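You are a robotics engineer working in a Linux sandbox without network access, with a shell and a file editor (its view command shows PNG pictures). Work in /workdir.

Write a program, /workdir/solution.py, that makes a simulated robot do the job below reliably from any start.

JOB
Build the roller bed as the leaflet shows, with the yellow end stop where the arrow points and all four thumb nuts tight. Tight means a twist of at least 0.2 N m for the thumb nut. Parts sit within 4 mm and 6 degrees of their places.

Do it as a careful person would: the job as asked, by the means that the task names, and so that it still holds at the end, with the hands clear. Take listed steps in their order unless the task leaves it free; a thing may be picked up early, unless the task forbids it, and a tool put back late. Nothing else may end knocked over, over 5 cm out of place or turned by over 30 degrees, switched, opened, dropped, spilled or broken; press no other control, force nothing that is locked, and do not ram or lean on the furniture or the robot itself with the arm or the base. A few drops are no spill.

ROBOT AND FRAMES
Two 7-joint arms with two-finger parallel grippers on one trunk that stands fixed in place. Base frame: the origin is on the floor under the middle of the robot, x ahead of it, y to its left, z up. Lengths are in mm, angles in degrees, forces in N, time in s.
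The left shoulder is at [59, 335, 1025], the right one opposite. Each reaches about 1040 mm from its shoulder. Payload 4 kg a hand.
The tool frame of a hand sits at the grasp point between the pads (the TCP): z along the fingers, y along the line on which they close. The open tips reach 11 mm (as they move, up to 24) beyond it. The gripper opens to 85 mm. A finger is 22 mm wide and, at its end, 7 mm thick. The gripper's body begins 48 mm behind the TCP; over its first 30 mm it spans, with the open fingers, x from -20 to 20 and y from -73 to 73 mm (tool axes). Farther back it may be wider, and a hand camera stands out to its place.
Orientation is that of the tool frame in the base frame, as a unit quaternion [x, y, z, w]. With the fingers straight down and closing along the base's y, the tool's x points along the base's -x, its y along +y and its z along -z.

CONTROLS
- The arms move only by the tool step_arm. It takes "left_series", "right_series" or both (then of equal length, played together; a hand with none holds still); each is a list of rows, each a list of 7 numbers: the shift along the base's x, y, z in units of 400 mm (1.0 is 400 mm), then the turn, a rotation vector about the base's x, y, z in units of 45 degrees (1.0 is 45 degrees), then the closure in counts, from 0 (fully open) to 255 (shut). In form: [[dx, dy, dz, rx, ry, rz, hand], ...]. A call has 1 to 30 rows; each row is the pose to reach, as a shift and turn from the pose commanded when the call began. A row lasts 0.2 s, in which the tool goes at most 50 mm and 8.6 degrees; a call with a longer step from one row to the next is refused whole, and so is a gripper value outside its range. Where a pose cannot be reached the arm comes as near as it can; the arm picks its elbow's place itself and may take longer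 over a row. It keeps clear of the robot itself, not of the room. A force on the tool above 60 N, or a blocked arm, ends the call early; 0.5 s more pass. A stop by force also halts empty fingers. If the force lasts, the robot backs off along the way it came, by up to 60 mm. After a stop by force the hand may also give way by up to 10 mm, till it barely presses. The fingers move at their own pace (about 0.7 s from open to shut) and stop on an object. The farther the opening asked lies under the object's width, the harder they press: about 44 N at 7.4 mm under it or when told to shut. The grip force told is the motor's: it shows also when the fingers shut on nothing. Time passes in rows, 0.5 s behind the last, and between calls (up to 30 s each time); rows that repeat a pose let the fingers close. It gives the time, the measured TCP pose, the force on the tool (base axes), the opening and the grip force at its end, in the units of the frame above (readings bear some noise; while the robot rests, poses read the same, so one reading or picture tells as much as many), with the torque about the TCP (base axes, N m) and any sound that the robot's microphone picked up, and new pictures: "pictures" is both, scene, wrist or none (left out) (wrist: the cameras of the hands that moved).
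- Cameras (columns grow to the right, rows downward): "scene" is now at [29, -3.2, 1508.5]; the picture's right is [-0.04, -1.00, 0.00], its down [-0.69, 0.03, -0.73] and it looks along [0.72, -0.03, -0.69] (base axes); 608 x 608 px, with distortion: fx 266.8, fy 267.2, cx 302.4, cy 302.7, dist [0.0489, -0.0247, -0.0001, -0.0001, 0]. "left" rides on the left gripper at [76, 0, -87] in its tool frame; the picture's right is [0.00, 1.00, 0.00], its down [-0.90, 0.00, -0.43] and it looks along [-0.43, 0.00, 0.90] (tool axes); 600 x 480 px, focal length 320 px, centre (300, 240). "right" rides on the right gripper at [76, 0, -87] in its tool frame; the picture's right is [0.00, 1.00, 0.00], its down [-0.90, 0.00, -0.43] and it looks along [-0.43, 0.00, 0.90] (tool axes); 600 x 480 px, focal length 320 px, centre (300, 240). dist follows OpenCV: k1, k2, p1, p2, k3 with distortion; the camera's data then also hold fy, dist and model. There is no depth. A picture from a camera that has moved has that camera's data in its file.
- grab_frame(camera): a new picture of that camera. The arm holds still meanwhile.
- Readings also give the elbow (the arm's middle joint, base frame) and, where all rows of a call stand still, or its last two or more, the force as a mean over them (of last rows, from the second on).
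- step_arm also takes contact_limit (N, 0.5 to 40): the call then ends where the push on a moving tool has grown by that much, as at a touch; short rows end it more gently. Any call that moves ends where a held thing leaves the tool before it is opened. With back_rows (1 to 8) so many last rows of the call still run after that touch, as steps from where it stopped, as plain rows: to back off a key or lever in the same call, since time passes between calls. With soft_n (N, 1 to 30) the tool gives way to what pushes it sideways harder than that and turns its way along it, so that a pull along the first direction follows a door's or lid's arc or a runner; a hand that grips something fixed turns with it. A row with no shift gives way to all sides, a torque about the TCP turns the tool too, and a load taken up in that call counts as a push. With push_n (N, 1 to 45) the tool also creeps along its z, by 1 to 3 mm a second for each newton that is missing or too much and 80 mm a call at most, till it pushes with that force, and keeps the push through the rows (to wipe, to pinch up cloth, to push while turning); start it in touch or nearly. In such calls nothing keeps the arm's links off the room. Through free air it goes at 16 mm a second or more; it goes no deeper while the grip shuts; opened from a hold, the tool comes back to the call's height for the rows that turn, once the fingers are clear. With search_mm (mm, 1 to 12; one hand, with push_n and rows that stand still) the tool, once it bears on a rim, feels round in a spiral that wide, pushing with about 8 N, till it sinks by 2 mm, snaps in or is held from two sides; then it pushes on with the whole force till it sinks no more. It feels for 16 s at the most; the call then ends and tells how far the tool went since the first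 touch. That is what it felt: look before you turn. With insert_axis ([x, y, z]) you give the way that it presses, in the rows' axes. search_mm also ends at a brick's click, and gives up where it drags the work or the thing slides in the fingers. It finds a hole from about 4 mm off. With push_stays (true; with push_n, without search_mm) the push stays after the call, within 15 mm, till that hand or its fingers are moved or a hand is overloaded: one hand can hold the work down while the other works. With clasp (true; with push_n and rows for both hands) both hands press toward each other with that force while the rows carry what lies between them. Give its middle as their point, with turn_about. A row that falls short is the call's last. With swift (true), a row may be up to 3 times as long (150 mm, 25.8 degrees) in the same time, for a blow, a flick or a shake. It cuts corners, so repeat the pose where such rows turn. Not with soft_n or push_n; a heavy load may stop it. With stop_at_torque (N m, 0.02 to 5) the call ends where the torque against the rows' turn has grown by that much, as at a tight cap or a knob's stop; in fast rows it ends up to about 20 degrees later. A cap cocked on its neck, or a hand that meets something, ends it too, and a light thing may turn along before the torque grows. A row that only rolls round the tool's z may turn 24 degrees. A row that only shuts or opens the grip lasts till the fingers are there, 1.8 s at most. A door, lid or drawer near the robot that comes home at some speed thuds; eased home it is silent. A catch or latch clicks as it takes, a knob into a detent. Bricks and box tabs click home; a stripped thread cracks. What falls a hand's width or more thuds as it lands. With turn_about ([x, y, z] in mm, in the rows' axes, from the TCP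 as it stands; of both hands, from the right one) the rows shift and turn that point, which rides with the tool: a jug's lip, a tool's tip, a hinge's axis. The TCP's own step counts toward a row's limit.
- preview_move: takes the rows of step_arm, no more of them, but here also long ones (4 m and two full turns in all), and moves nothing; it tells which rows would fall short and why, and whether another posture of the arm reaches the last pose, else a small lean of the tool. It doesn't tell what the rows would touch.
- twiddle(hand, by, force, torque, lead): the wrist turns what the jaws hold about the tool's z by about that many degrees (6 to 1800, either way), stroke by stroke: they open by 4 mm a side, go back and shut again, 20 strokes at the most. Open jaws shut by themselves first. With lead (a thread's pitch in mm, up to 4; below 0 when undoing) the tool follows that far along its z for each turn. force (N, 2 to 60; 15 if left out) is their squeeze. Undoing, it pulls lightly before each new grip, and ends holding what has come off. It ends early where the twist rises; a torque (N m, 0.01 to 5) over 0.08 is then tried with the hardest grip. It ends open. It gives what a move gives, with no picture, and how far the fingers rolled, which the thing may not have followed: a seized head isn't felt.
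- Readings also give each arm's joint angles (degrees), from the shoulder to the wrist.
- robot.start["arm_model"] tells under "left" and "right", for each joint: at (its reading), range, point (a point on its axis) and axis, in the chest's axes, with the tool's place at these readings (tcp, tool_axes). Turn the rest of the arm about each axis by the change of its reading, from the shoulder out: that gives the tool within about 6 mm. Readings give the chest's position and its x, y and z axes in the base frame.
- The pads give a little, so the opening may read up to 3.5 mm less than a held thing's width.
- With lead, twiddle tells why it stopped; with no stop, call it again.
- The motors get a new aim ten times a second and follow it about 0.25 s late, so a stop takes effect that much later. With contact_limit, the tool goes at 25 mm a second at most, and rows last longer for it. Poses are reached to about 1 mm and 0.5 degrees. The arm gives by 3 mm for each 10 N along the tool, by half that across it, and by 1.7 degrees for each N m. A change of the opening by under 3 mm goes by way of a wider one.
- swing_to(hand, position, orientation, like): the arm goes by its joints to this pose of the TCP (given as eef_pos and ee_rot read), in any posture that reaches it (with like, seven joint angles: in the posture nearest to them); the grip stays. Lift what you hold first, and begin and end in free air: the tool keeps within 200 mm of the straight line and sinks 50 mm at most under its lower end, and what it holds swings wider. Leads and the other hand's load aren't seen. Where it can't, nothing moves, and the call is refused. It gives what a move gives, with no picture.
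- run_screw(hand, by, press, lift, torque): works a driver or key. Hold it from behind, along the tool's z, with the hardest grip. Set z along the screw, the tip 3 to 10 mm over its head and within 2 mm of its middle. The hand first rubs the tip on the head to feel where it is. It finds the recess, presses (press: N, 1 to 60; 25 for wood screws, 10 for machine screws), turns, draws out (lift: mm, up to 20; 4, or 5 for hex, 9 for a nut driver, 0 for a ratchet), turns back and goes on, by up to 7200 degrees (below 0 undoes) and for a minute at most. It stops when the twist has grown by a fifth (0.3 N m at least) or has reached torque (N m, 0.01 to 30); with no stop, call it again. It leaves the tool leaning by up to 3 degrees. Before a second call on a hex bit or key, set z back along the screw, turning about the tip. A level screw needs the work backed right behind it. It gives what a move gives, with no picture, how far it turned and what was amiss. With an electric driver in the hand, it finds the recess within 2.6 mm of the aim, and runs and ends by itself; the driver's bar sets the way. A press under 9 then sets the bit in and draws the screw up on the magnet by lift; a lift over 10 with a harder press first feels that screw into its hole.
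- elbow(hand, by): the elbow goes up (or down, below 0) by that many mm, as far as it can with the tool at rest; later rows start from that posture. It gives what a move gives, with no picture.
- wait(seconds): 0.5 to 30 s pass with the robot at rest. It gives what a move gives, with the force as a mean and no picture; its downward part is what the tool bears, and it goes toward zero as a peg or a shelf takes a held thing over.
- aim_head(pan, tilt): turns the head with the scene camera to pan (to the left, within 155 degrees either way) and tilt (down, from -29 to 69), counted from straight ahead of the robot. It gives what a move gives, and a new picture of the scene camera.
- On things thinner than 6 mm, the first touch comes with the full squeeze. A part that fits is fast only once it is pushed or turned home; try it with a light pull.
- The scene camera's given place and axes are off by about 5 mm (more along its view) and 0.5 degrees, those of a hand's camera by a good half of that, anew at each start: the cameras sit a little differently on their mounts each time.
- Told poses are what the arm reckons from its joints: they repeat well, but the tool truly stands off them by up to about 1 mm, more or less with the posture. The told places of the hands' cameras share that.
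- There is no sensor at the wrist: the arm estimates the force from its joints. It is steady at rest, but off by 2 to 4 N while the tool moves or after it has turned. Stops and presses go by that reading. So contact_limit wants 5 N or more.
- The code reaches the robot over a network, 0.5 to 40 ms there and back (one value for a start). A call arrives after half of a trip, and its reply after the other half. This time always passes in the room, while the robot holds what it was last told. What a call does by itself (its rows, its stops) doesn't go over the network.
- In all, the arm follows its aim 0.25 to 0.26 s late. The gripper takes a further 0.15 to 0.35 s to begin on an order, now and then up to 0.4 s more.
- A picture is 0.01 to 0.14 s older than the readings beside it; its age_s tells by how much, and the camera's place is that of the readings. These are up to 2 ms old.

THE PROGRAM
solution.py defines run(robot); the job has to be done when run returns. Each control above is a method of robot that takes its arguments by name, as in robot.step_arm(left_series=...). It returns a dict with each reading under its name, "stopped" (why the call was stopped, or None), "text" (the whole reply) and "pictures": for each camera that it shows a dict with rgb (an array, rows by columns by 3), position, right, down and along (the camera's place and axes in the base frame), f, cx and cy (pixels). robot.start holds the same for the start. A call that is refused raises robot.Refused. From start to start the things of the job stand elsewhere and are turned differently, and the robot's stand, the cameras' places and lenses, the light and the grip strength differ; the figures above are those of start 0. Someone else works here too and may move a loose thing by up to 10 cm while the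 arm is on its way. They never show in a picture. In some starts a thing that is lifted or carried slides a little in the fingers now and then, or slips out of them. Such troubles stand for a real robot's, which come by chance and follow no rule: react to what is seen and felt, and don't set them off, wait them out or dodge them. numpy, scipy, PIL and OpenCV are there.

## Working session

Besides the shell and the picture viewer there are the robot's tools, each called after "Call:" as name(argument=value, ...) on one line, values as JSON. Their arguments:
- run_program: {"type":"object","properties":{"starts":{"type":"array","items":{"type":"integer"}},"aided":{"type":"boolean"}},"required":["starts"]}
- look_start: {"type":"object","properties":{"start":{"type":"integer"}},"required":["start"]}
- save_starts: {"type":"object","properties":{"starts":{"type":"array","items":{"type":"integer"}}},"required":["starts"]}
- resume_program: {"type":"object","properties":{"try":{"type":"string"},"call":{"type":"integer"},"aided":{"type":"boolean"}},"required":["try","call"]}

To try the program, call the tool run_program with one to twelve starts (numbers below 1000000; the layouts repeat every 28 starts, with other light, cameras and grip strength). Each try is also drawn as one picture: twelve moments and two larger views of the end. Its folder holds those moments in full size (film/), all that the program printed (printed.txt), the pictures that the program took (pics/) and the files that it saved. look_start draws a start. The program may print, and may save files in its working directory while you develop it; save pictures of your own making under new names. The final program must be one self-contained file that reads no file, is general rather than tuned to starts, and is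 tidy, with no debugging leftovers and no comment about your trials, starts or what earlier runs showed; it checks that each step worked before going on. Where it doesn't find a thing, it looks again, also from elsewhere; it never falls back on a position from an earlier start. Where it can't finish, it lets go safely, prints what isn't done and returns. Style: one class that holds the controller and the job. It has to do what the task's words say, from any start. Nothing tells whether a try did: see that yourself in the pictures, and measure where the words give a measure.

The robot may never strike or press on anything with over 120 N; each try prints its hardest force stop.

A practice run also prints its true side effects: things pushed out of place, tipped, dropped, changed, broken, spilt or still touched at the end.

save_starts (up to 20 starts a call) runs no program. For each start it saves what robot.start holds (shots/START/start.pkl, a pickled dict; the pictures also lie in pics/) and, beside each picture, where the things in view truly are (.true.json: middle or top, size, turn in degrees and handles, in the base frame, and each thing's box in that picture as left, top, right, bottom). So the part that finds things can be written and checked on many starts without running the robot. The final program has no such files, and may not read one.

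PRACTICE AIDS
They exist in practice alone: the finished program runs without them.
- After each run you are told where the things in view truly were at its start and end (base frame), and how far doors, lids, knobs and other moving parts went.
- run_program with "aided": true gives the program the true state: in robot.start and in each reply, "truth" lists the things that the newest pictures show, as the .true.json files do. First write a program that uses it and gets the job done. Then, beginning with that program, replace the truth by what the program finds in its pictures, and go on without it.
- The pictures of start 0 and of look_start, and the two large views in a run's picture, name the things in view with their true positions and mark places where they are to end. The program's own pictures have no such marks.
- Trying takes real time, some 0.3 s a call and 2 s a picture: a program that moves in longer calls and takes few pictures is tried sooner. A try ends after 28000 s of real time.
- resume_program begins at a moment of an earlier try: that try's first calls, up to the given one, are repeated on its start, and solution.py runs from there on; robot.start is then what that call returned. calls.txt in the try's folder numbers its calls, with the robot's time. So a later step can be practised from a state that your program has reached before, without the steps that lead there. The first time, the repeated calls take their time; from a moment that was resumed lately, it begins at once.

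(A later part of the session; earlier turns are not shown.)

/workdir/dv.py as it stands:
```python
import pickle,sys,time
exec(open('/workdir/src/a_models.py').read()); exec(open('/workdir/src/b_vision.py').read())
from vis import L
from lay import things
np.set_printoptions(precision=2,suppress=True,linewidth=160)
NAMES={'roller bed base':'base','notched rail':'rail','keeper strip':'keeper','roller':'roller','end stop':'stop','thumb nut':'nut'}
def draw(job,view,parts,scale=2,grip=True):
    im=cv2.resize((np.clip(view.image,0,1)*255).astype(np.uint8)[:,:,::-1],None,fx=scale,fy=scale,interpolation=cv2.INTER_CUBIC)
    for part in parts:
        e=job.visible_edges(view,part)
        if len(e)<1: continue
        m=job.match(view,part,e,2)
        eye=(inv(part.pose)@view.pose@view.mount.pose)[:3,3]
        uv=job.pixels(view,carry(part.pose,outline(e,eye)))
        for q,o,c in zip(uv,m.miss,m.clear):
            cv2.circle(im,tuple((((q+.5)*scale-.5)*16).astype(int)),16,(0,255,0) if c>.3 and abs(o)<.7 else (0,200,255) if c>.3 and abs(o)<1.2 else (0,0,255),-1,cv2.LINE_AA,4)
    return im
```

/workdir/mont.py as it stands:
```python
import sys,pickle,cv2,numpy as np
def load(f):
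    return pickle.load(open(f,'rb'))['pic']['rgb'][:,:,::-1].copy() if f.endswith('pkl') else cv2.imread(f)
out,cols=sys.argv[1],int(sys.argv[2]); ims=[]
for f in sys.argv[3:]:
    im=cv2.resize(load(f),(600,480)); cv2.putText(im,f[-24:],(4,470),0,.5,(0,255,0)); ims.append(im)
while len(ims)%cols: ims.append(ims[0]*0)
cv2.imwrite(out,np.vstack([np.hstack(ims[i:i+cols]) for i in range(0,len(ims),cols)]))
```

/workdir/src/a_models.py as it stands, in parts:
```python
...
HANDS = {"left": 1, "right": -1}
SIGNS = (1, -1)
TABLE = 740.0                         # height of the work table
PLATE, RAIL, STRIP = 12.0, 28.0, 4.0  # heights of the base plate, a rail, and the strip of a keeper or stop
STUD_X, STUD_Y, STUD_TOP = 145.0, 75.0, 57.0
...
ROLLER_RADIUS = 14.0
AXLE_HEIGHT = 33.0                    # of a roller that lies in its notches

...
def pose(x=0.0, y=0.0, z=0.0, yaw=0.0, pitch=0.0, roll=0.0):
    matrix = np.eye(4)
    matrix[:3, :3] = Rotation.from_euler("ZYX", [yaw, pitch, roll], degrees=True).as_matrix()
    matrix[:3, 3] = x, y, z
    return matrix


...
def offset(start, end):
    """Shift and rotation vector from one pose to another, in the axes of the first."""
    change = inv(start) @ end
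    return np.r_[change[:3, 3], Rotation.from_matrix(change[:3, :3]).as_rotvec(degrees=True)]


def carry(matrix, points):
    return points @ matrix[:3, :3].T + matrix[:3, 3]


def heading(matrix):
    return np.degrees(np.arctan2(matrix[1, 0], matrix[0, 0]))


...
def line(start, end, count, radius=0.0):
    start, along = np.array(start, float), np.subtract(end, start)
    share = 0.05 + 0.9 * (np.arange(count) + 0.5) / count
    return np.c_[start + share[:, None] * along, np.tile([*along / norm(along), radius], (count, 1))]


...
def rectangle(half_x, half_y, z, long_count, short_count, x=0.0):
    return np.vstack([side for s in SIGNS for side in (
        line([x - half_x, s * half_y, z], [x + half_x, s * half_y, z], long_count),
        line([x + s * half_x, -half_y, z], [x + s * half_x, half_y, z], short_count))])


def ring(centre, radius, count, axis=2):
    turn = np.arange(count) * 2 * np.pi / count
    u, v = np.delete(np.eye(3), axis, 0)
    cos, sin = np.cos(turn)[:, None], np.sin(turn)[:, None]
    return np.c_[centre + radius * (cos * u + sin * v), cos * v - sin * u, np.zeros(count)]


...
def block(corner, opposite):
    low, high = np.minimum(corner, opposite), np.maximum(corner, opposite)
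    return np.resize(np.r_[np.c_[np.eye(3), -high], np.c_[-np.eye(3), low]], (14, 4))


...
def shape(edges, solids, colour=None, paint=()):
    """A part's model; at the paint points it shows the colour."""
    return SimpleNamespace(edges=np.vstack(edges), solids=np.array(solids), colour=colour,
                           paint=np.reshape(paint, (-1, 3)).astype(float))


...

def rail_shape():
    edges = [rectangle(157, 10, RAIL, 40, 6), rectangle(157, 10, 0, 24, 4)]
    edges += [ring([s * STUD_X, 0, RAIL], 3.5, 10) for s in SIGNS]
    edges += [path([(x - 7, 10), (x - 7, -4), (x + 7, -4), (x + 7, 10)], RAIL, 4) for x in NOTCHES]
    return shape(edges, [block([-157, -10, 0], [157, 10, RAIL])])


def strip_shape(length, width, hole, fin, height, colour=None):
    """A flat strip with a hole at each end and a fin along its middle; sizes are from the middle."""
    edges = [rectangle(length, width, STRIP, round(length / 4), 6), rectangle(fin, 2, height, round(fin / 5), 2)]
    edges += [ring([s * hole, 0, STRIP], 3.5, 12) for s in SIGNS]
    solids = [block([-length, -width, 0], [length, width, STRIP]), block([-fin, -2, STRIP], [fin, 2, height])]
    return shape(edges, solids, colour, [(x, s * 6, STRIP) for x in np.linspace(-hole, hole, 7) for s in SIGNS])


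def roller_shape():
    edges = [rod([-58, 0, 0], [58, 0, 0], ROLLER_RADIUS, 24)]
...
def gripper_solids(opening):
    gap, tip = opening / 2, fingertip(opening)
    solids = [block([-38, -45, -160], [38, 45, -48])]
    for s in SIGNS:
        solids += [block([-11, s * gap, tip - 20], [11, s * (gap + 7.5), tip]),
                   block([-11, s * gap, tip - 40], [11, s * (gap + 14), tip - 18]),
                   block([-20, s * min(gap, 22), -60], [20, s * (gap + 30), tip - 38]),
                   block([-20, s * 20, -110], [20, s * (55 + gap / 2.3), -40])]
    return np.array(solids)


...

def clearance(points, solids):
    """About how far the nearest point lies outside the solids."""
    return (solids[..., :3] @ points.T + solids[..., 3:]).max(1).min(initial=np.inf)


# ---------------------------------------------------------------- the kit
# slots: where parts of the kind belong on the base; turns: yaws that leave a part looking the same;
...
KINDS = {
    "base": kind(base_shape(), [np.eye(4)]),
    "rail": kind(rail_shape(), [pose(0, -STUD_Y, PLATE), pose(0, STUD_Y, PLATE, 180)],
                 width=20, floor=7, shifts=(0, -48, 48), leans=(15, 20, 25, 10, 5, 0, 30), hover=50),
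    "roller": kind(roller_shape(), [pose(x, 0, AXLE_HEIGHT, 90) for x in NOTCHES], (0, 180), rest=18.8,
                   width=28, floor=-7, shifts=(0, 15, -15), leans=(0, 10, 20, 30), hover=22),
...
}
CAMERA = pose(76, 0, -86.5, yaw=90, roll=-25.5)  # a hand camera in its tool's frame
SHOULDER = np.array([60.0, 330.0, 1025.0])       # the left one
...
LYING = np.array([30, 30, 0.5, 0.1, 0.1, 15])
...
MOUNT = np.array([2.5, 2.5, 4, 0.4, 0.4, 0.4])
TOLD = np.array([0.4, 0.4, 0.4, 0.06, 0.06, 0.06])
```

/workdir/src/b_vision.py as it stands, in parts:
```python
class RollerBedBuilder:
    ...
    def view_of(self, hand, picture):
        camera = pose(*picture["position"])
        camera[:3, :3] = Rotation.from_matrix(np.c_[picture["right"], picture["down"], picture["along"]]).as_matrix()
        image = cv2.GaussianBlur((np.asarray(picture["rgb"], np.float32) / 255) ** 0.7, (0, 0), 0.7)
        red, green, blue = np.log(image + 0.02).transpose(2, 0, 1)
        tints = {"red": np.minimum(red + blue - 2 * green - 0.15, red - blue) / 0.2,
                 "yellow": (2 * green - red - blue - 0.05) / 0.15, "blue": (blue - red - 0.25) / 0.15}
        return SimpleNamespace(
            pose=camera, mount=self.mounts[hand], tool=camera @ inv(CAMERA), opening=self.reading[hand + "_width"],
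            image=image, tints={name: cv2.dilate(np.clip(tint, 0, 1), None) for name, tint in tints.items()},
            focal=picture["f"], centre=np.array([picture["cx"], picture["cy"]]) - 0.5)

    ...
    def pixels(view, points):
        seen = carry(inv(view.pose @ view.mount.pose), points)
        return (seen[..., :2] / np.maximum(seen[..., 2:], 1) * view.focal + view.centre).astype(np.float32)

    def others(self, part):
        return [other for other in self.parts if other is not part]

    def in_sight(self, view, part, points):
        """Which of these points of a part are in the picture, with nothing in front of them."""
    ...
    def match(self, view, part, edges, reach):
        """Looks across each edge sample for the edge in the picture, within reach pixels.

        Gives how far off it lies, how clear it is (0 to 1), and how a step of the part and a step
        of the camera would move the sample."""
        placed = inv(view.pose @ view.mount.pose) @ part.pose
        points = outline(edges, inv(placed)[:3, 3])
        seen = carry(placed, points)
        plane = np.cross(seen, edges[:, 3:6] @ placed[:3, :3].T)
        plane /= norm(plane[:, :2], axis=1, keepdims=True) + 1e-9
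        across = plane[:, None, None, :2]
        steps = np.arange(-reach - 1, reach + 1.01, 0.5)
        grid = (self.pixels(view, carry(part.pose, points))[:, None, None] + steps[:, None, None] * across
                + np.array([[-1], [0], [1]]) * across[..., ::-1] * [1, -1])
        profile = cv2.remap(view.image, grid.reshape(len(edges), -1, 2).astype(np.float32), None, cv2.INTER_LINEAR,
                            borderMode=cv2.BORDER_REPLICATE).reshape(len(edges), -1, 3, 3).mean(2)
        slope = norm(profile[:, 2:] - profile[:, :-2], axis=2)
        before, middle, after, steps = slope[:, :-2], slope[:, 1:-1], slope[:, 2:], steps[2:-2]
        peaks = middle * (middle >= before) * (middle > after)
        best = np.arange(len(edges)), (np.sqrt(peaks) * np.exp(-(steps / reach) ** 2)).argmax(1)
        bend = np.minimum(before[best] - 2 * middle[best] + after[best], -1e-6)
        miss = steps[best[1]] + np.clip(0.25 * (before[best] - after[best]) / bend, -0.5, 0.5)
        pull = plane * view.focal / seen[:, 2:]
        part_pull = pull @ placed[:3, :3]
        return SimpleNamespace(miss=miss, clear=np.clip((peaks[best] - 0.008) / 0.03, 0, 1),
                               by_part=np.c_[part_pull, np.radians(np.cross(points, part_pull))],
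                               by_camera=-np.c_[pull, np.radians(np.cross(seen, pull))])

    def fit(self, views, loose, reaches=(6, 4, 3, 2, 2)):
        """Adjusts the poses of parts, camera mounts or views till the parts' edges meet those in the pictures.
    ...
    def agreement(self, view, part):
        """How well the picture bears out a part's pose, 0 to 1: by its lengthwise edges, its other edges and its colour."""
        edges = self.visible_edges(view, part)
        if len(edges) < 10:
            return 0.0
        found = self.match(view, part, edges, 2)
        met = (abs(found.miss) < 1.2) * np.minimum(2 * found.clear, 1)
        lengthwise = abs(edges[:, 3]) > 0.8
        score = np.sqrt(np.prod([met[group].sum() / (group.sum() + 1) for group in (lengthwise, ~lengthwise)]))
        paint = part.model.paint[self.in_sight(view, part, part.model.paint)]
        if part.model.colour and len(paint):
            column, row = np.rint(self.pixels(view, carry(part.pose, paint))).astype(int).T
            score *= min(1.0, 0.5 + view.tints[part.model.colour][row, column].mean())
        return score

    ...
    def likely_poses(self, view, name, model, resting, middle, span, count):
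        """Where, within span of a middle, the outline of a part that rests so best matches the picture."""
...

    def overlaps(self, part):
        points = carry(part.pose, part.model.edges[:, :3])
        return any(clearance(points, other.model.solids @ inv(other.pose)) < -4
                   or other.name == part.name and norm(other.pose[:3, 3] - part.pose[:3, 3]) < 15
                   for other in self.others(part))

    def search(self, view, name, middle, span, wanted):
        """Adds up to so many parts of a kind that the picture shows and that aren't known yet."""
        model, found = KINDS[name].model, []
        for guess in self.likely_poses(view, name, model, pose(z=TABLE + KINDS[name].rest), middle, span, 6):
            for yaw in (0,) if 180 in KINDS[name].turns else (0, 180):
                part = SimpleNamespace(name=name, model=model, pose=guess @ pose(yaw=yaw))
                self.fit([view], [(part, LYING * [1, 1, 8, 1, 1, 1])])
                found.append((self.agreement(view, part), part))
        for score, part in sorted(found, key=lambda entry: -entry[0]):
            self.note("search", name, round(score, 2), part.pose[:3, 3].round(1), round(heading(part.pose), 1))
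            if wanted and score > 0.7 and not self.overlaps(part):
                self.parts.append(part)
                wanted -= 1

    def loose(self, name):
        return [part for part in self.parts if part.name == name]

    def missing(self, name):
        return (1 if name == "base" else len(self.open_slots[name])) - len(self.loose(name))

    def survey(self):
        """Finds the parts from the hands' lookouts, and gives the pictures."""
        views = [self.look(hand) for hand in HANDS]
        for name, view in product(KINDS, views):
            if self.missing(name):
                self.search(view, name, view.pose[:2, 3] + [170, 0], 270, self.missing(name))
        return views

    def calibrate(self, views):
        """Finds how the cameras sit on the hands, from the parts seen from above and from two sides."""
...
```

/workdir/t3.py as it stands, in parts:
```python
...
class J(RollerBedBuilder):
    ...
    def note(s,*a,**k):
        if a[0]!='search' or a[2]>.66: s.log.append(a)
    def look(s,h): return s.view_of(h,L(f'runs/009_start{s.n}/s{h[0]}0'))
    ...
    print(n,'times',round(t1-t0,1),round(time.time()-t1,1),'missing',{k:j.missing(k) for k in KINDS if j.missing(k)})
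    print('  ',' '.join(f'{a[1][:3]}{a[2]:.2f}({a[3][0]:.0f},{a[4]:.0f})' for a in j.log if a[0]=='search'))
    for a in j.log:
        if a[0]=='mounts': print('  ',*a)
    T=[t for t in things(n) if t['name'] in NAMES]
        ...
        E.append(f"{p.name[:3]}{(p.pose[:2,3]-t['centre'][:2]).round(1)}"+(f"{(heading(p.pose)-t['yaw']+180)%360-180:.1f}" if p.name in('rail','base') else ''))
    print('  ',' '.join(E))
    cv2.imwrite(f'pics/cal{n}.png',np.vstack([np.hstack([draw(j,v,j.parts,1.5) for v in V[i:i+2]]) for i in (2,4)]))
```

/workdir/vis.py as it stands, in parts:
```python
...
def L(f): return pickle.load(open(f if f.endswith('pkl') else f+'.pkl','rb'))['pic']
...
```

View /workdir/pics/m.png

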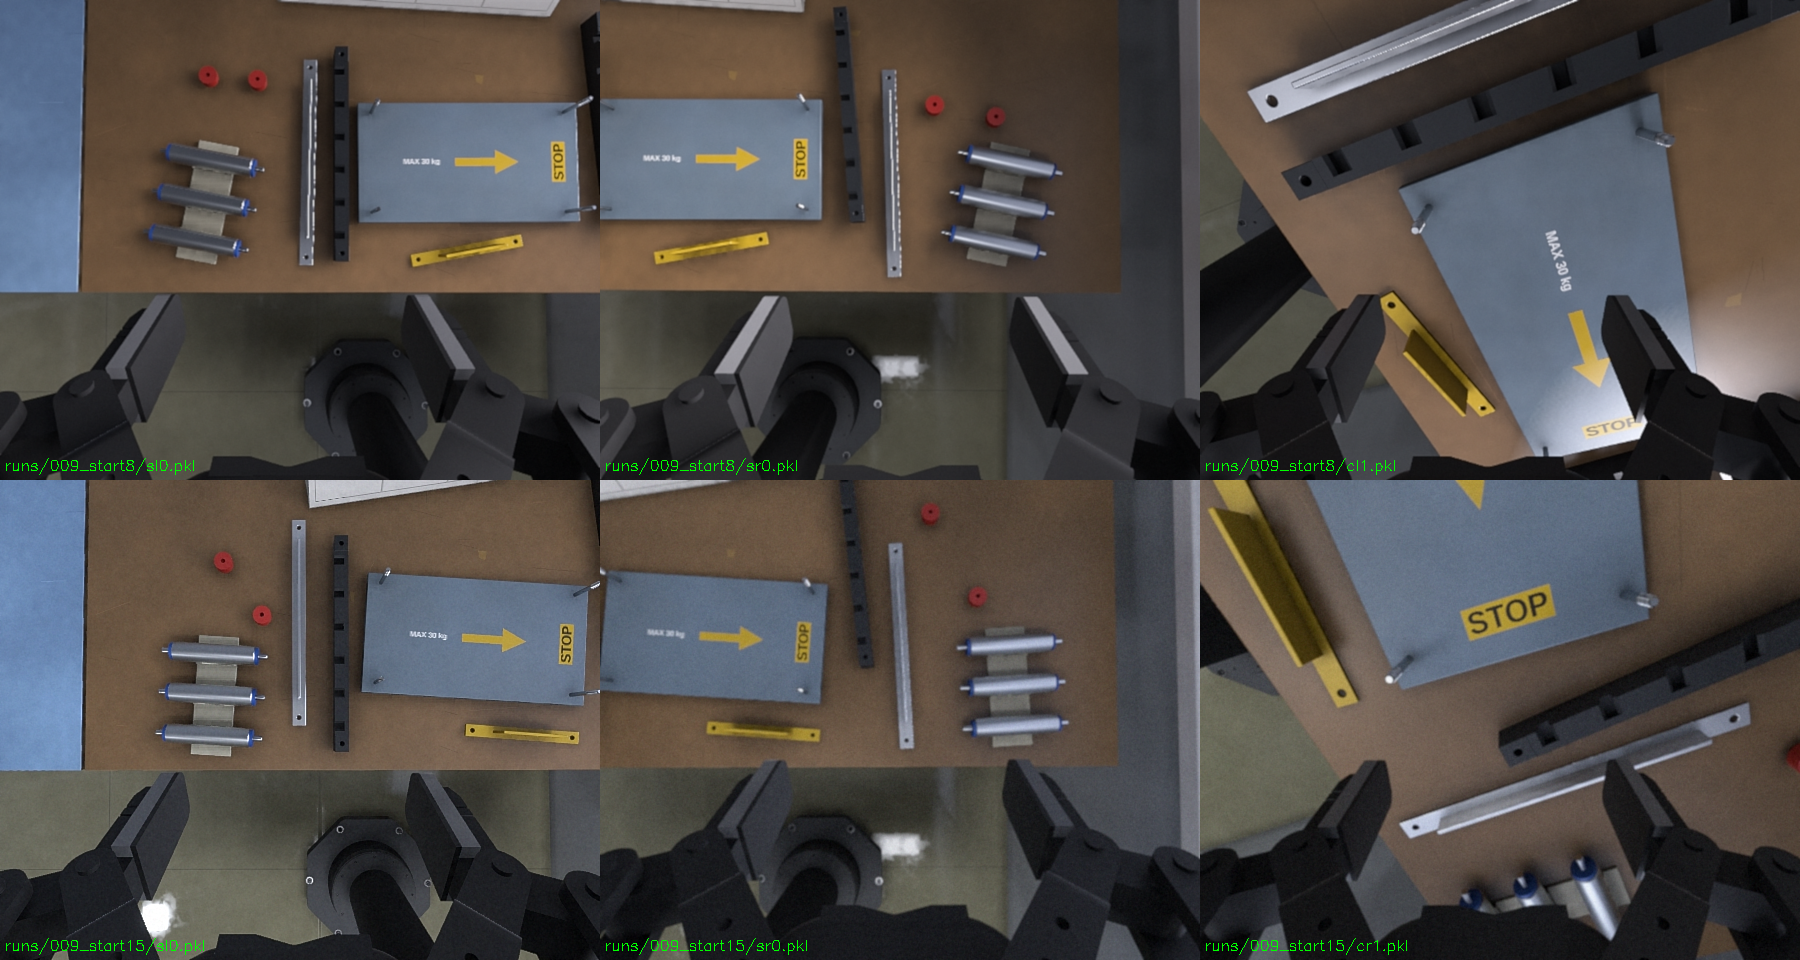

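```bash
cd /workdir && python3 mont.py pics/m.png 3 runs/005_start0/{rail_a,rail_b,rail_c,rail_d,rrail_a,rrail_b}.pkl && python3 - <<'EOF'
import cv2,numpy as np
im=cv2.imread('/workdir/pics/m.png'); cv2.imwrite('/workdir/pics/m.png',(255*(im/255.)**.6).astype(np.uint8))
EOF
```

```text
(no output)
```

View /workdir/pics/m.png

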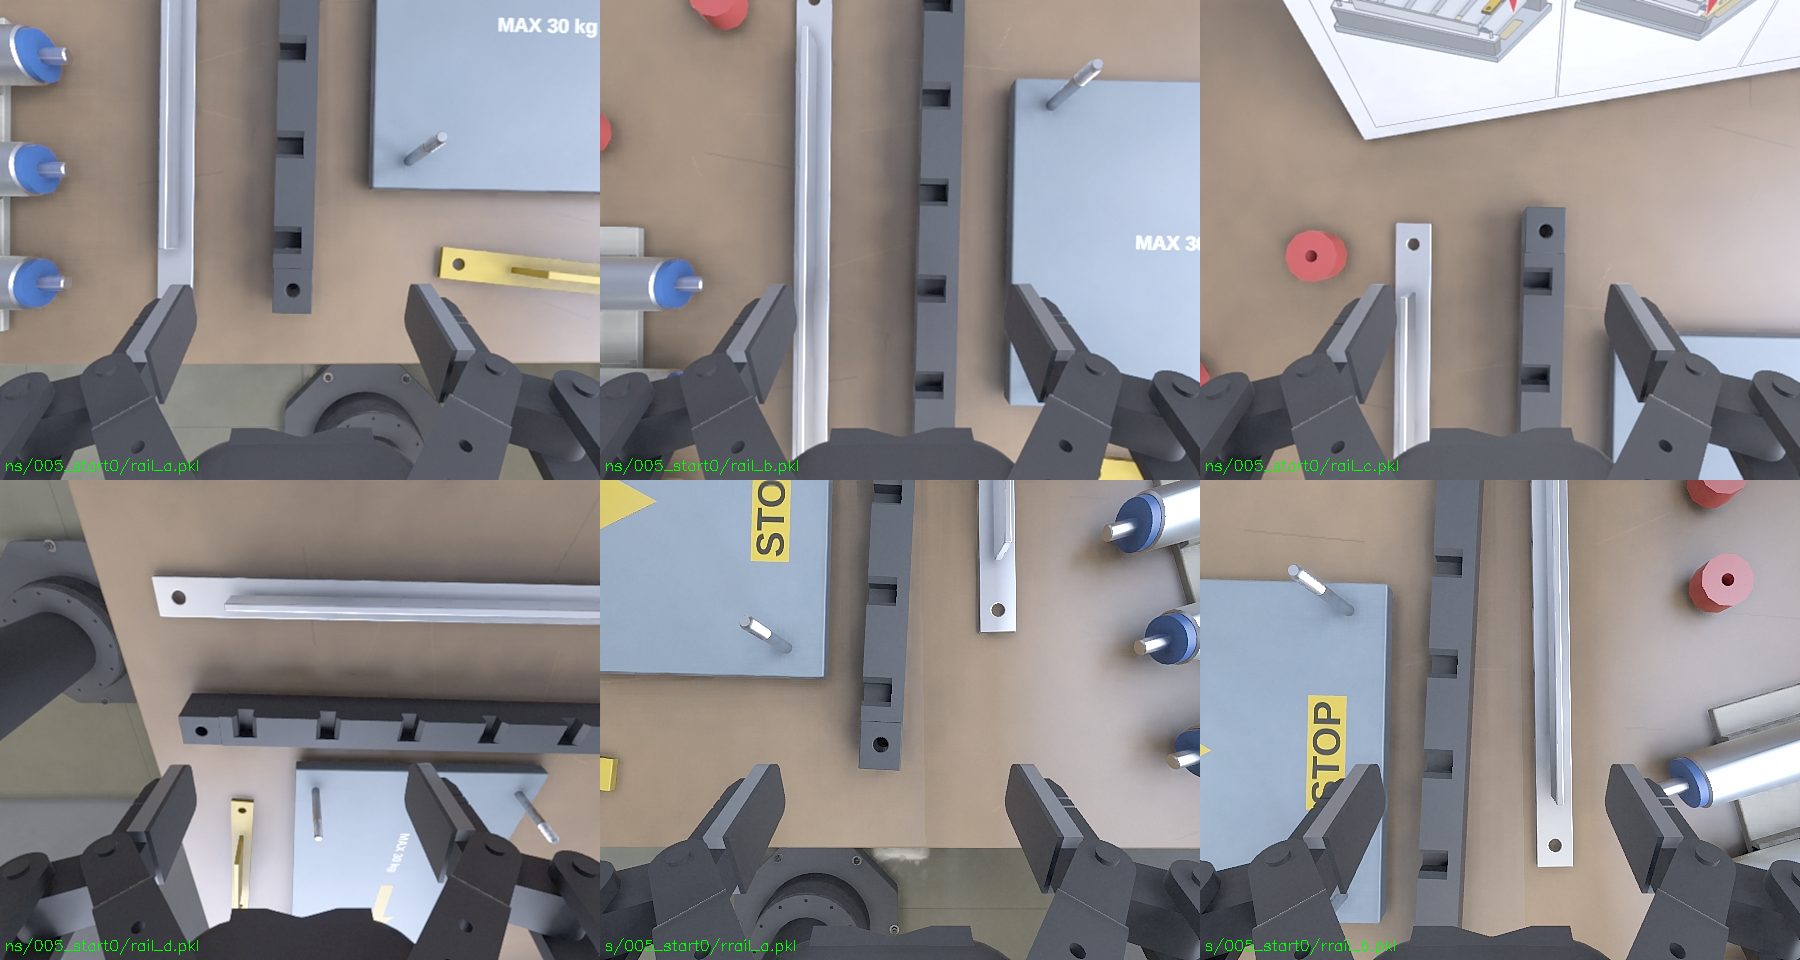

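```bash
cd /workdir && python3 - <<'EOF'
s=open('src/a_models.py').read()
s=s.replace('''    solids = [block([-38, -45, -160], [38, 45, -48])]''','''    solids = [block([-20, -45, -80], [20, 45, -48]), block([-38, -45, -160], [38, 45, -72])]''')
open('src/a_models.py','w').write(s)
EOF
cat > t4.py <<'EOF'
from dv import *
class J(RollerBedBuilder):
    def __init__(s,n):
        s.n=n; s.k=0
        super().__init__(SimpleNamespace(start={'left_width':85,'right_width':85}))
    def measured(s,h): return np.eye(4)
    def note(s,*a,**k): pass
    def look(s,h): return s.view_of(h,L(f'runs/009_start{s.n}/s{h[0]}0'))
    def side_views(s,yaw): return [s.view_of(h,L(f'runs/009_start{s.n}/c{h[0]}{int(yaw>0)}')) for h in HANDS]
j=J(0); V=j.survey(); j.calibrate(V)
N={}
for f in [f'runs/005_start0/{n}' for n in 'rail_a rail_b rail_c rail_d rrail_a rrail_b base_a'.split()]+[f'runs/006_start0/{n}' for n in 'roll_a nut_a stud_a stop_a stud_b stud_c roll_b rail_e'.split()]:
    n=f.split('/')[-1]; N[n]=j.view_of('right' if n in('rrail_a','rrail_b','base_a') else 'left',L(f)); V.append(N[n])
for k in range(2): j.fit(V,[(p,LYING*[1,1,.2,.2,.2,1]) for p in j.parts]+[(m,MOUNT) for m in j.mounts.values()]+[(v,TOLD) for v in V],(5,4,3,2,2,2))
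print(*[offset(np.eye(4),m.pose).round(2) for m in j.mounts.values()])
def face(v,part,o,u,w,W,H,s=12,step=2):
    I,K=np.meshgrid(np.arange(W*s)/s-W/2,H/2-np.arange(H*s)/s)
    X=np.array(o)+I[...,None]*np.array(u)+K[...,None]*np.array(w)
    im=cv2.remap(v.image,j.pixels(v,carry(part.pose,X)),None,cv2.INTER_CUBIC)[:,:,::-1]
    im=(np.clip(im/np.percentile(im,85),0,1)*230).astype(np.uint8).copy()
    for a in range(0,W+1,step):
        for b in range(0,H+1,step): cv2.circle(im,(a*s,b*s),3 if (a==W/2 and b==H/2) else 1,(0,255,0),-1)
    return im
if __name__=='__main__':
  r=max(j.loose('rail'),key=lambda p:p.pose[1,3]); nut=j.loose('nut'); b=j.base
  ims=[face(N[n],r,[x,10,28],[-1,0,0],[0,0,1],32,32) for n,x in(('rail_d',-120),('rail_d',-72),('rail_e',-72),('rail_e',-24))]
  ims2=[face(N[n],r,[x,0,z],[1,0,0],[0,1,0],32,32) for n,x,z in(('rail_a',-72,25),('rail_b',24,25),('rail_c',120,25),('rail_b',24,18))]
  cv2.imwrite('pics/m.png',np.vstack([np.hstack(ims),np.hstack(ims2)]))
EOF
python3 t4.py
```

```text
[-0.55  1.83 -8.08  0.    0.12  0.22] [ 1.45  2.42 -0.57 -0.14  0.3   0.07]
```

View /workdir/pics/m.png

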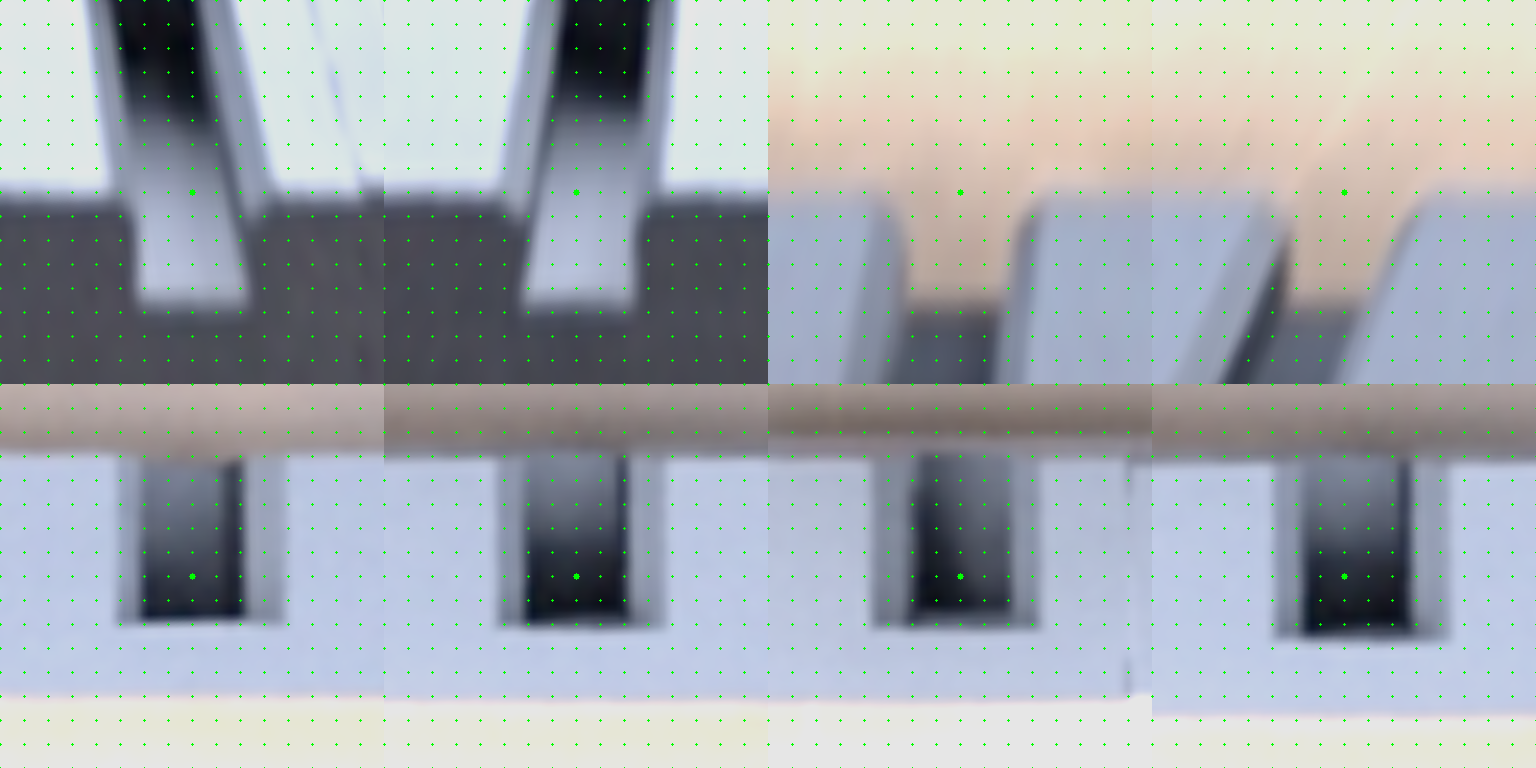

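```bash
cd /workdir && python3 - <<'EOF'
s=open('src/a_models.py').read()
a=s.index('def rail_shape'); b=s.index('def strip_shape')
s=s[:a]+'''def rail_shape():
    """The notches are open toward +y."""
    edges = [rectangle(157, 10, 0, 24, 4), line([-157, -10, RAIL], [157, -10, RAIL], 36)]
    solids = [block([-157, -10, 0], [157, 10, RAIL - 9]), block([-157, -10, 0], [157, -4, RAIL])]
    for start, end in zip([-164, *NOTCHES], [*NOTCHES, 164]):
        edges += [line([start + 7, 10, RAIL], [end - 7, 10, RAIL], 5)]
        solids += [block([start + 7, -4, 0], [end - 7, 10, RAIL])]
    for s in SIGNS:
        edges += [ring([s * STUD_X, 0, RAIL], 3.5, 10), line([s * 157, -10, RAIL], [s * 157, 10, RAIL], 6)]
        edges += [line([x + s * half, -4, z], [x + s * half, 8, z], 2)
                  for x in NOTCHES for half, z in ((7, RAIL), (4.5, RAIL - 2.5))]
    edges += [line([x - 4.5, -4, RAIL], [x + 4.5, -4, RAIL], 5) for x in NOTCHES]
    return shape(edges, solids)


'''+s[b:]
s=s.replace('AXLE_HEIGHT = 33.0','AXLE_HEIGHT = 34.0')
open('src/a_models.py','w').write(s)
s=open('src/b_vision.py').read()
s=s.replace('''            focal=picture["f"],''','''            grain=np.median(norm(np.diff(image, axis=1), axis=2)), focal=picture["f"],
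           ''')
s=s.replace('np.clip((peaks[best] - 0.008) / 0.03, 0, 1)','np.clip((peaks[best] - 0.003 - view.grain) / 0.025, 0, 1)')
s=s.replace('''        paint = part.model.paint[self.in_sight(view, part, part.model.paint)]
        if part.model.colour and len(paint):
            column, row = np.rint(self.pixels(view, carry(part.pose, paint))).astype(int).T
            score *= min(1.0, 0.5 + view.tints[part.model.colour][row, column].mean())
        return score''','''        if part.model.colour:
            spots = self.pixels(view, carry(part.pose, part.model.paint))
            tint = cv2.remap(view.tints[part.model.colour], spots[None], None, cv2.INTER_LINEAR)
            score *= min(1.0, 0.4 + 2 * tint.mean())
        return score''')
a=s.index('    def overlaps'); b=s.index('    def loose')
s=s[:a]+'''    def overlaps(self, part):
        """Whether a part would take up room that a known one has."""
        points = carry(part.pose, part.model.edges[:, :3])
        solids = np.vstack([other.model.solids @ inv(other.pose) for other in self.others(part)] + [NOWHERE])
        return np.mean(distances(points, solids) < 2) > 0.25

    def search(self, views, name, middles, span):
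        """Adds missing parts of a kind that the pictures show within span of the middles."""
        model, found = KINDS[name].model, []
        for view, middle in zip(views, middles):
            for guess in self.likely_poses(view, name, model, pose(z=TABLE + KINDS[name].rest), middle, span, 6):
                for yaw in (0,) if 180 in KINDS[name].turns else (0, 180):
                    part = SimpleNamespace(name=name, model=model, pose=guess @ pose(yaw=yaw))
                    self.fit([view], [(part, LYING * [1, 1, 8, 1, 1, 1])])
                    found.append((self.agreement(view, part), part))
        for score, part in sorted(found, key=lambda entry: -entry[0]):
            if score > 0.55 and not self.overlaps(part):
                self.note("search", name, round(score, 2), part.pose[:3, 3].round(1), round(heading(part.pose), 1), self.missing(name))
                if self.missing(name):
                    self.parts.append(part)

'''+s[b:]
s=s.replace('''        for name, view in product(KINDS, views):
            if self.missing(name):
                self.search(view, name, view.pose[:2, 3] + [170, 0], 270, self.missing(name))''','''        for name in ("base", "nut", "stop", "keeper", "rail", "roller"):
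            if self.missing(name):
                self.search(views, name, [view.pose[:2, 3] + [170, 0] for view in views], 270)''')
open('src/b_vision.py','w').write(s)
s=open('src/a_models.py').read()
a=s.index('def clearance'); b=s.index('# ---------------------------------------------------------------- the kit')
s=s[:a]+'''def distances(points, solids):
    """About how far each point lies outside the nearest solid."""
    return (solids[..., :3] @ points.T + solids[..., 3:]).max(1).min(0)


'''+s[b:]
s=s.replace('''CAMERA = pose(76''','''NOWHERE = np.array([block([0, 0, 0], [1, 1, 1])])
CAMERA = pose(76''')
open('src/a_models.py','w').write(s)
EOF
sed -i "s/if a\[0\]!='search' or a\[2\]>.66: s.log.append(a)/s.log.append(a)/; s/{a\[1\]\[:3\]}{a\[2\]:.2f}({a\[3\]\[0\]:.0f},{a\[4\]:.0f})/{a[1][:3]}{a[2]:.2f}({a[4]:.0f}){\"\" if a[5] else \"X\"}/; s/if a\[0\]=='mounts': print('  ',\*a)/pass/; s/^    print('  ',' '.join(E))/    print('  ',[e for e in E if max(map(abs,map(float,e[4:].split(']')[0].split())))>3])/" t3.py && python3 t3.py 0 1 6 8 13 15 18 21
```

```text
0 times 9.5 1.0 missing {}
   bas0.97(-91) bas0.97(-91)X bas0.80(89)X bas0.60(-91)X bas0.55(88)X nut0.96(-0) nut0.95(87) nut0.92(152) nut0.91(43) sto0.93(84) kee0.97(1) kee0.93(-1) kee0.65(179)X kee0.65(168)X kee0.65(-1)X kee0.61(9)X kee0.58(179)X rai0.92(-3) rai0.91(-1) rai0.68(-1)X rai0.66(179)X rai0.64(-3)X rai0.62(-1)X rai0.57(1)X rol0.90(106) rol0.90(106) rol0.89(106) rol0.88(90) rol0.84(90) rol0.81(90)
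   []
1 times 9.9 0.8 missing {}
   bas0.98(-93) bas0.97(-92)X bas0.78(88)X bas0.56(-92)X nut0.96(43) nut0.95(-0) nut0.95(65) nut0.92(87) sto0.98(92) kee0.98(178) kee0.96(1) kee0.68(1)X kee0.67(0)X kee0.58(1)X kee0.56(2)X rai0.96(1) rai0.82(2) rai0.74(-179)X rai0.69(0)X rai0.61(1)X rai0.56(-179)X rol0.91(115) rol0.90(115) rol0.89(90) rol0.88(90) rol0.78(89) rol0.75(113)
   []
6 times 9.1 0.9 missing {}
   bas0.97(-85) nut0.96(87) nut0.96(87) nut0.92(43) nut0.89(152) sto0.93(79) kee0.95(2) kee0.90(0) kee0.64(178)X kee0.58(179)X rai0.89(-2) rai0.88(-1) rai0.64(-178)X rai0.63(2)X rai0.63(-178)X rai0.63(-2)X rai0.57(2)X rol0.91(93) rol0.88(93) rol0.83(103) rol0.81(93) rol0.72(103) rol0.71(103)
   ['nut[-46.1  99.9]']
8 times 8.3 0.8 missing {}
   bas0.97(-90) nut0.94(174) nut0.93(65) nut0.91(0) nut0.90(43) sto0.93(100) sto0.57(108)X kee0.95(2) kee0.94(179) kee0.62(10)X kee0.60(2)X kee0.56(179)X kee0.56(104)X kee0.55(-1)X rai0.80(180) rai0.74(5) rai0.59(-178)X rai0.58(-178)X rai0.56(2)X rai0.55(-0)X rol0.86(79) rol0.83(79) rol0.81(78) rol0.78(78) rol0.76(79) rol0.56(76)
   ['rol[-3.4  0.9]']
13 times 9.0 1.0 missing {}
   bas0.95(-90) nut0.96(0) nut0.96(43) nut0.95(43) nut0.95(87) sto0.93(94) kee0.94(179) kee0.92(4) kee0.64(0)X kee0.59(172)X kee0.59(0)X rai0.96(0) rai0.89(4) rai0.73(0)X rol0.86(97) rol0.85(97) rol0.85(97) rol0.80(82) rol0.79(82) rol0.77(82)
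   []
15 times 9.3 0.7 missing {'roller': 1}
   bas0.98(-94) nut0.96(87) nut0.93(87) nut0.93(43) nut0.92(43) sto0.92(86) kee0.97(0) kee0.82(3) kee0.72(-0)X kee0.68(-0)X kee0.59(3)X kee0.59(106)X kee0.56(4)X kee0.55(3)X rai0.93(-0) rai0.87(7) rai0.63(-0)X rai0.57(177)X rol0.83(86) rol0.83(86) rol0.82(86) rol0.77(94) rol0.70(94)
   []
18 times 9.9 0.9 missing {}
   bas0.96(-85) nut0.96(108) nut0.96(87) nut0.94(43) nut0.92(43) sto0.95(84) kee0.96(0) kee0.96(178) kee0.66(175)X kee0.63(166)X kee0.59(178)X kee0.58(8)X kee0.56(159)X kee0.56(180)X rai0.92(-5) rai0.89(-2) rai0.64(-5)X rai0.60(-2)X rai0.55(174)X rol0.92(94) rol0.91(94) rol0.87(104) rol0.87(103) rol0.86(103) rol0.84(95)
   ['nut[ -6.3 102.9]']
21 times 10.0 0.7 missing {}
   bas0.97(-89) bas0.64(-89)X bas0.58(91)X nut0.95(87) nut0.94(0) nut0.92(0) nut0.91(43) sto0.95(89) kee0.98(2) kee0.97(176) kee0.69(-1)X kee0.68(179)X kee0.58(171)X kee0.55(13)X rai0.92(1) rai0.90(-1) rai0.69(1)X rai0.60(-1)X rol0.89(97) rol0.88(97) rol0.87(89) rol0.86(89) rol0.84(97) rol0.80(90)
   []
```

```bash
cd /workdir && sed -i 's/self.fit(\[view\], \[(part, LYING \* \[1, 1, 8, 1, 1, 1\])\])/self.fit([view], [(part, LYING * [1, 1, 8, 1, 1, 1])], (4, 3, 3, 2, 2))/' src/b_vision.py && cat > t5.py <<'EOF'
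from dv import *
class J(RollerBedBuilder):
    def __init__(s): super().__init__(SimpleNamespace(start={'left_width':85,'right_width':85}))
    def measured(s,h): return np.eye(4)
    def note(s,*a,**k): pass
ims=[]
for n,h,name,mid in((8,'left','roller',(620,440)),(15,'right','roller',(620,-440)),(6,'right','roller',(620,-440)),(8,'left','rail',(700,170))):
    j=J(); v=j.view_of(h,L(f'runs/009_start{n}/s{h[0]}0')); P=[]
    for g in j.likely_poses(v,name,KINDS[name].model,pose(z=TABLE+KINDS[name].rest),mid,120,3 if name=='roller' else 1):
      for yaw in (0,) if name=='roller' else (0,180):
        p=SimpleNamespace(name=name,model=KINDS[name].model,pose=g@pose(yaw=yaw)); j.fit([v],[(p,LYING*[1,1,8,1,1,1])],(4,3,3,2,2)); P.append(p)
        print(n,g[:3,3],p.pose[:3,3],round(heading(p.pose)),round(j.agreement(v,p),2))
    c=(j.pixels(v,np.array([*mid,750.]))*4).astype(int)
    if name=='roller': ims.append(draw(j,v,P,4)[c[1]-300:c[1]+300,c[0]-280:c[0]+280])
    else: ims.append(np.hstack([draw(j,v,[p],4)[c[1]-300:c[1]+300,c[0]-70:c[0]+70] for p in P]))
cv2.imwrite('pics/m.png',np.hstack(ims))
EOF
python3 t5.py
```

```text
8 [686.  376.  758.8] [686.47 376.75 756.59] 79 0.86
8 [628.  386.  758.8] [627.73 388.2  756.61] 79 0.79
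8 [568.  396.  758.8] [569.11 397.71 758.47] 79 0.78
15 [ 562.  -458.   758.8] [ 562.47 -459.9   752.86] 94 0.78
15 [ 680.  -450.   758.8] [ 682.1  -451.46  754.43] 94 0.68
15 [ 622.  -456.   758.8] [ 622.25 -455.28  754.48] 94 0.78
6 [ 634.  -434.   758.8] [ 634.62 -434.24  758.56] 103 0.73
6 [ 692.  -420.   758.8] [ 693.08 -420.89  758.59] 103 0.71
6 [ 576.  -448.   758.8] [ 576.44 -447.99  757.73] 103 0.84
8 [694. 188. 740.] [695.76 188.47 734.78] 0 0.82
8 [694. 188. 740.] [695.75 188.36 734.84] 180 0.81
```

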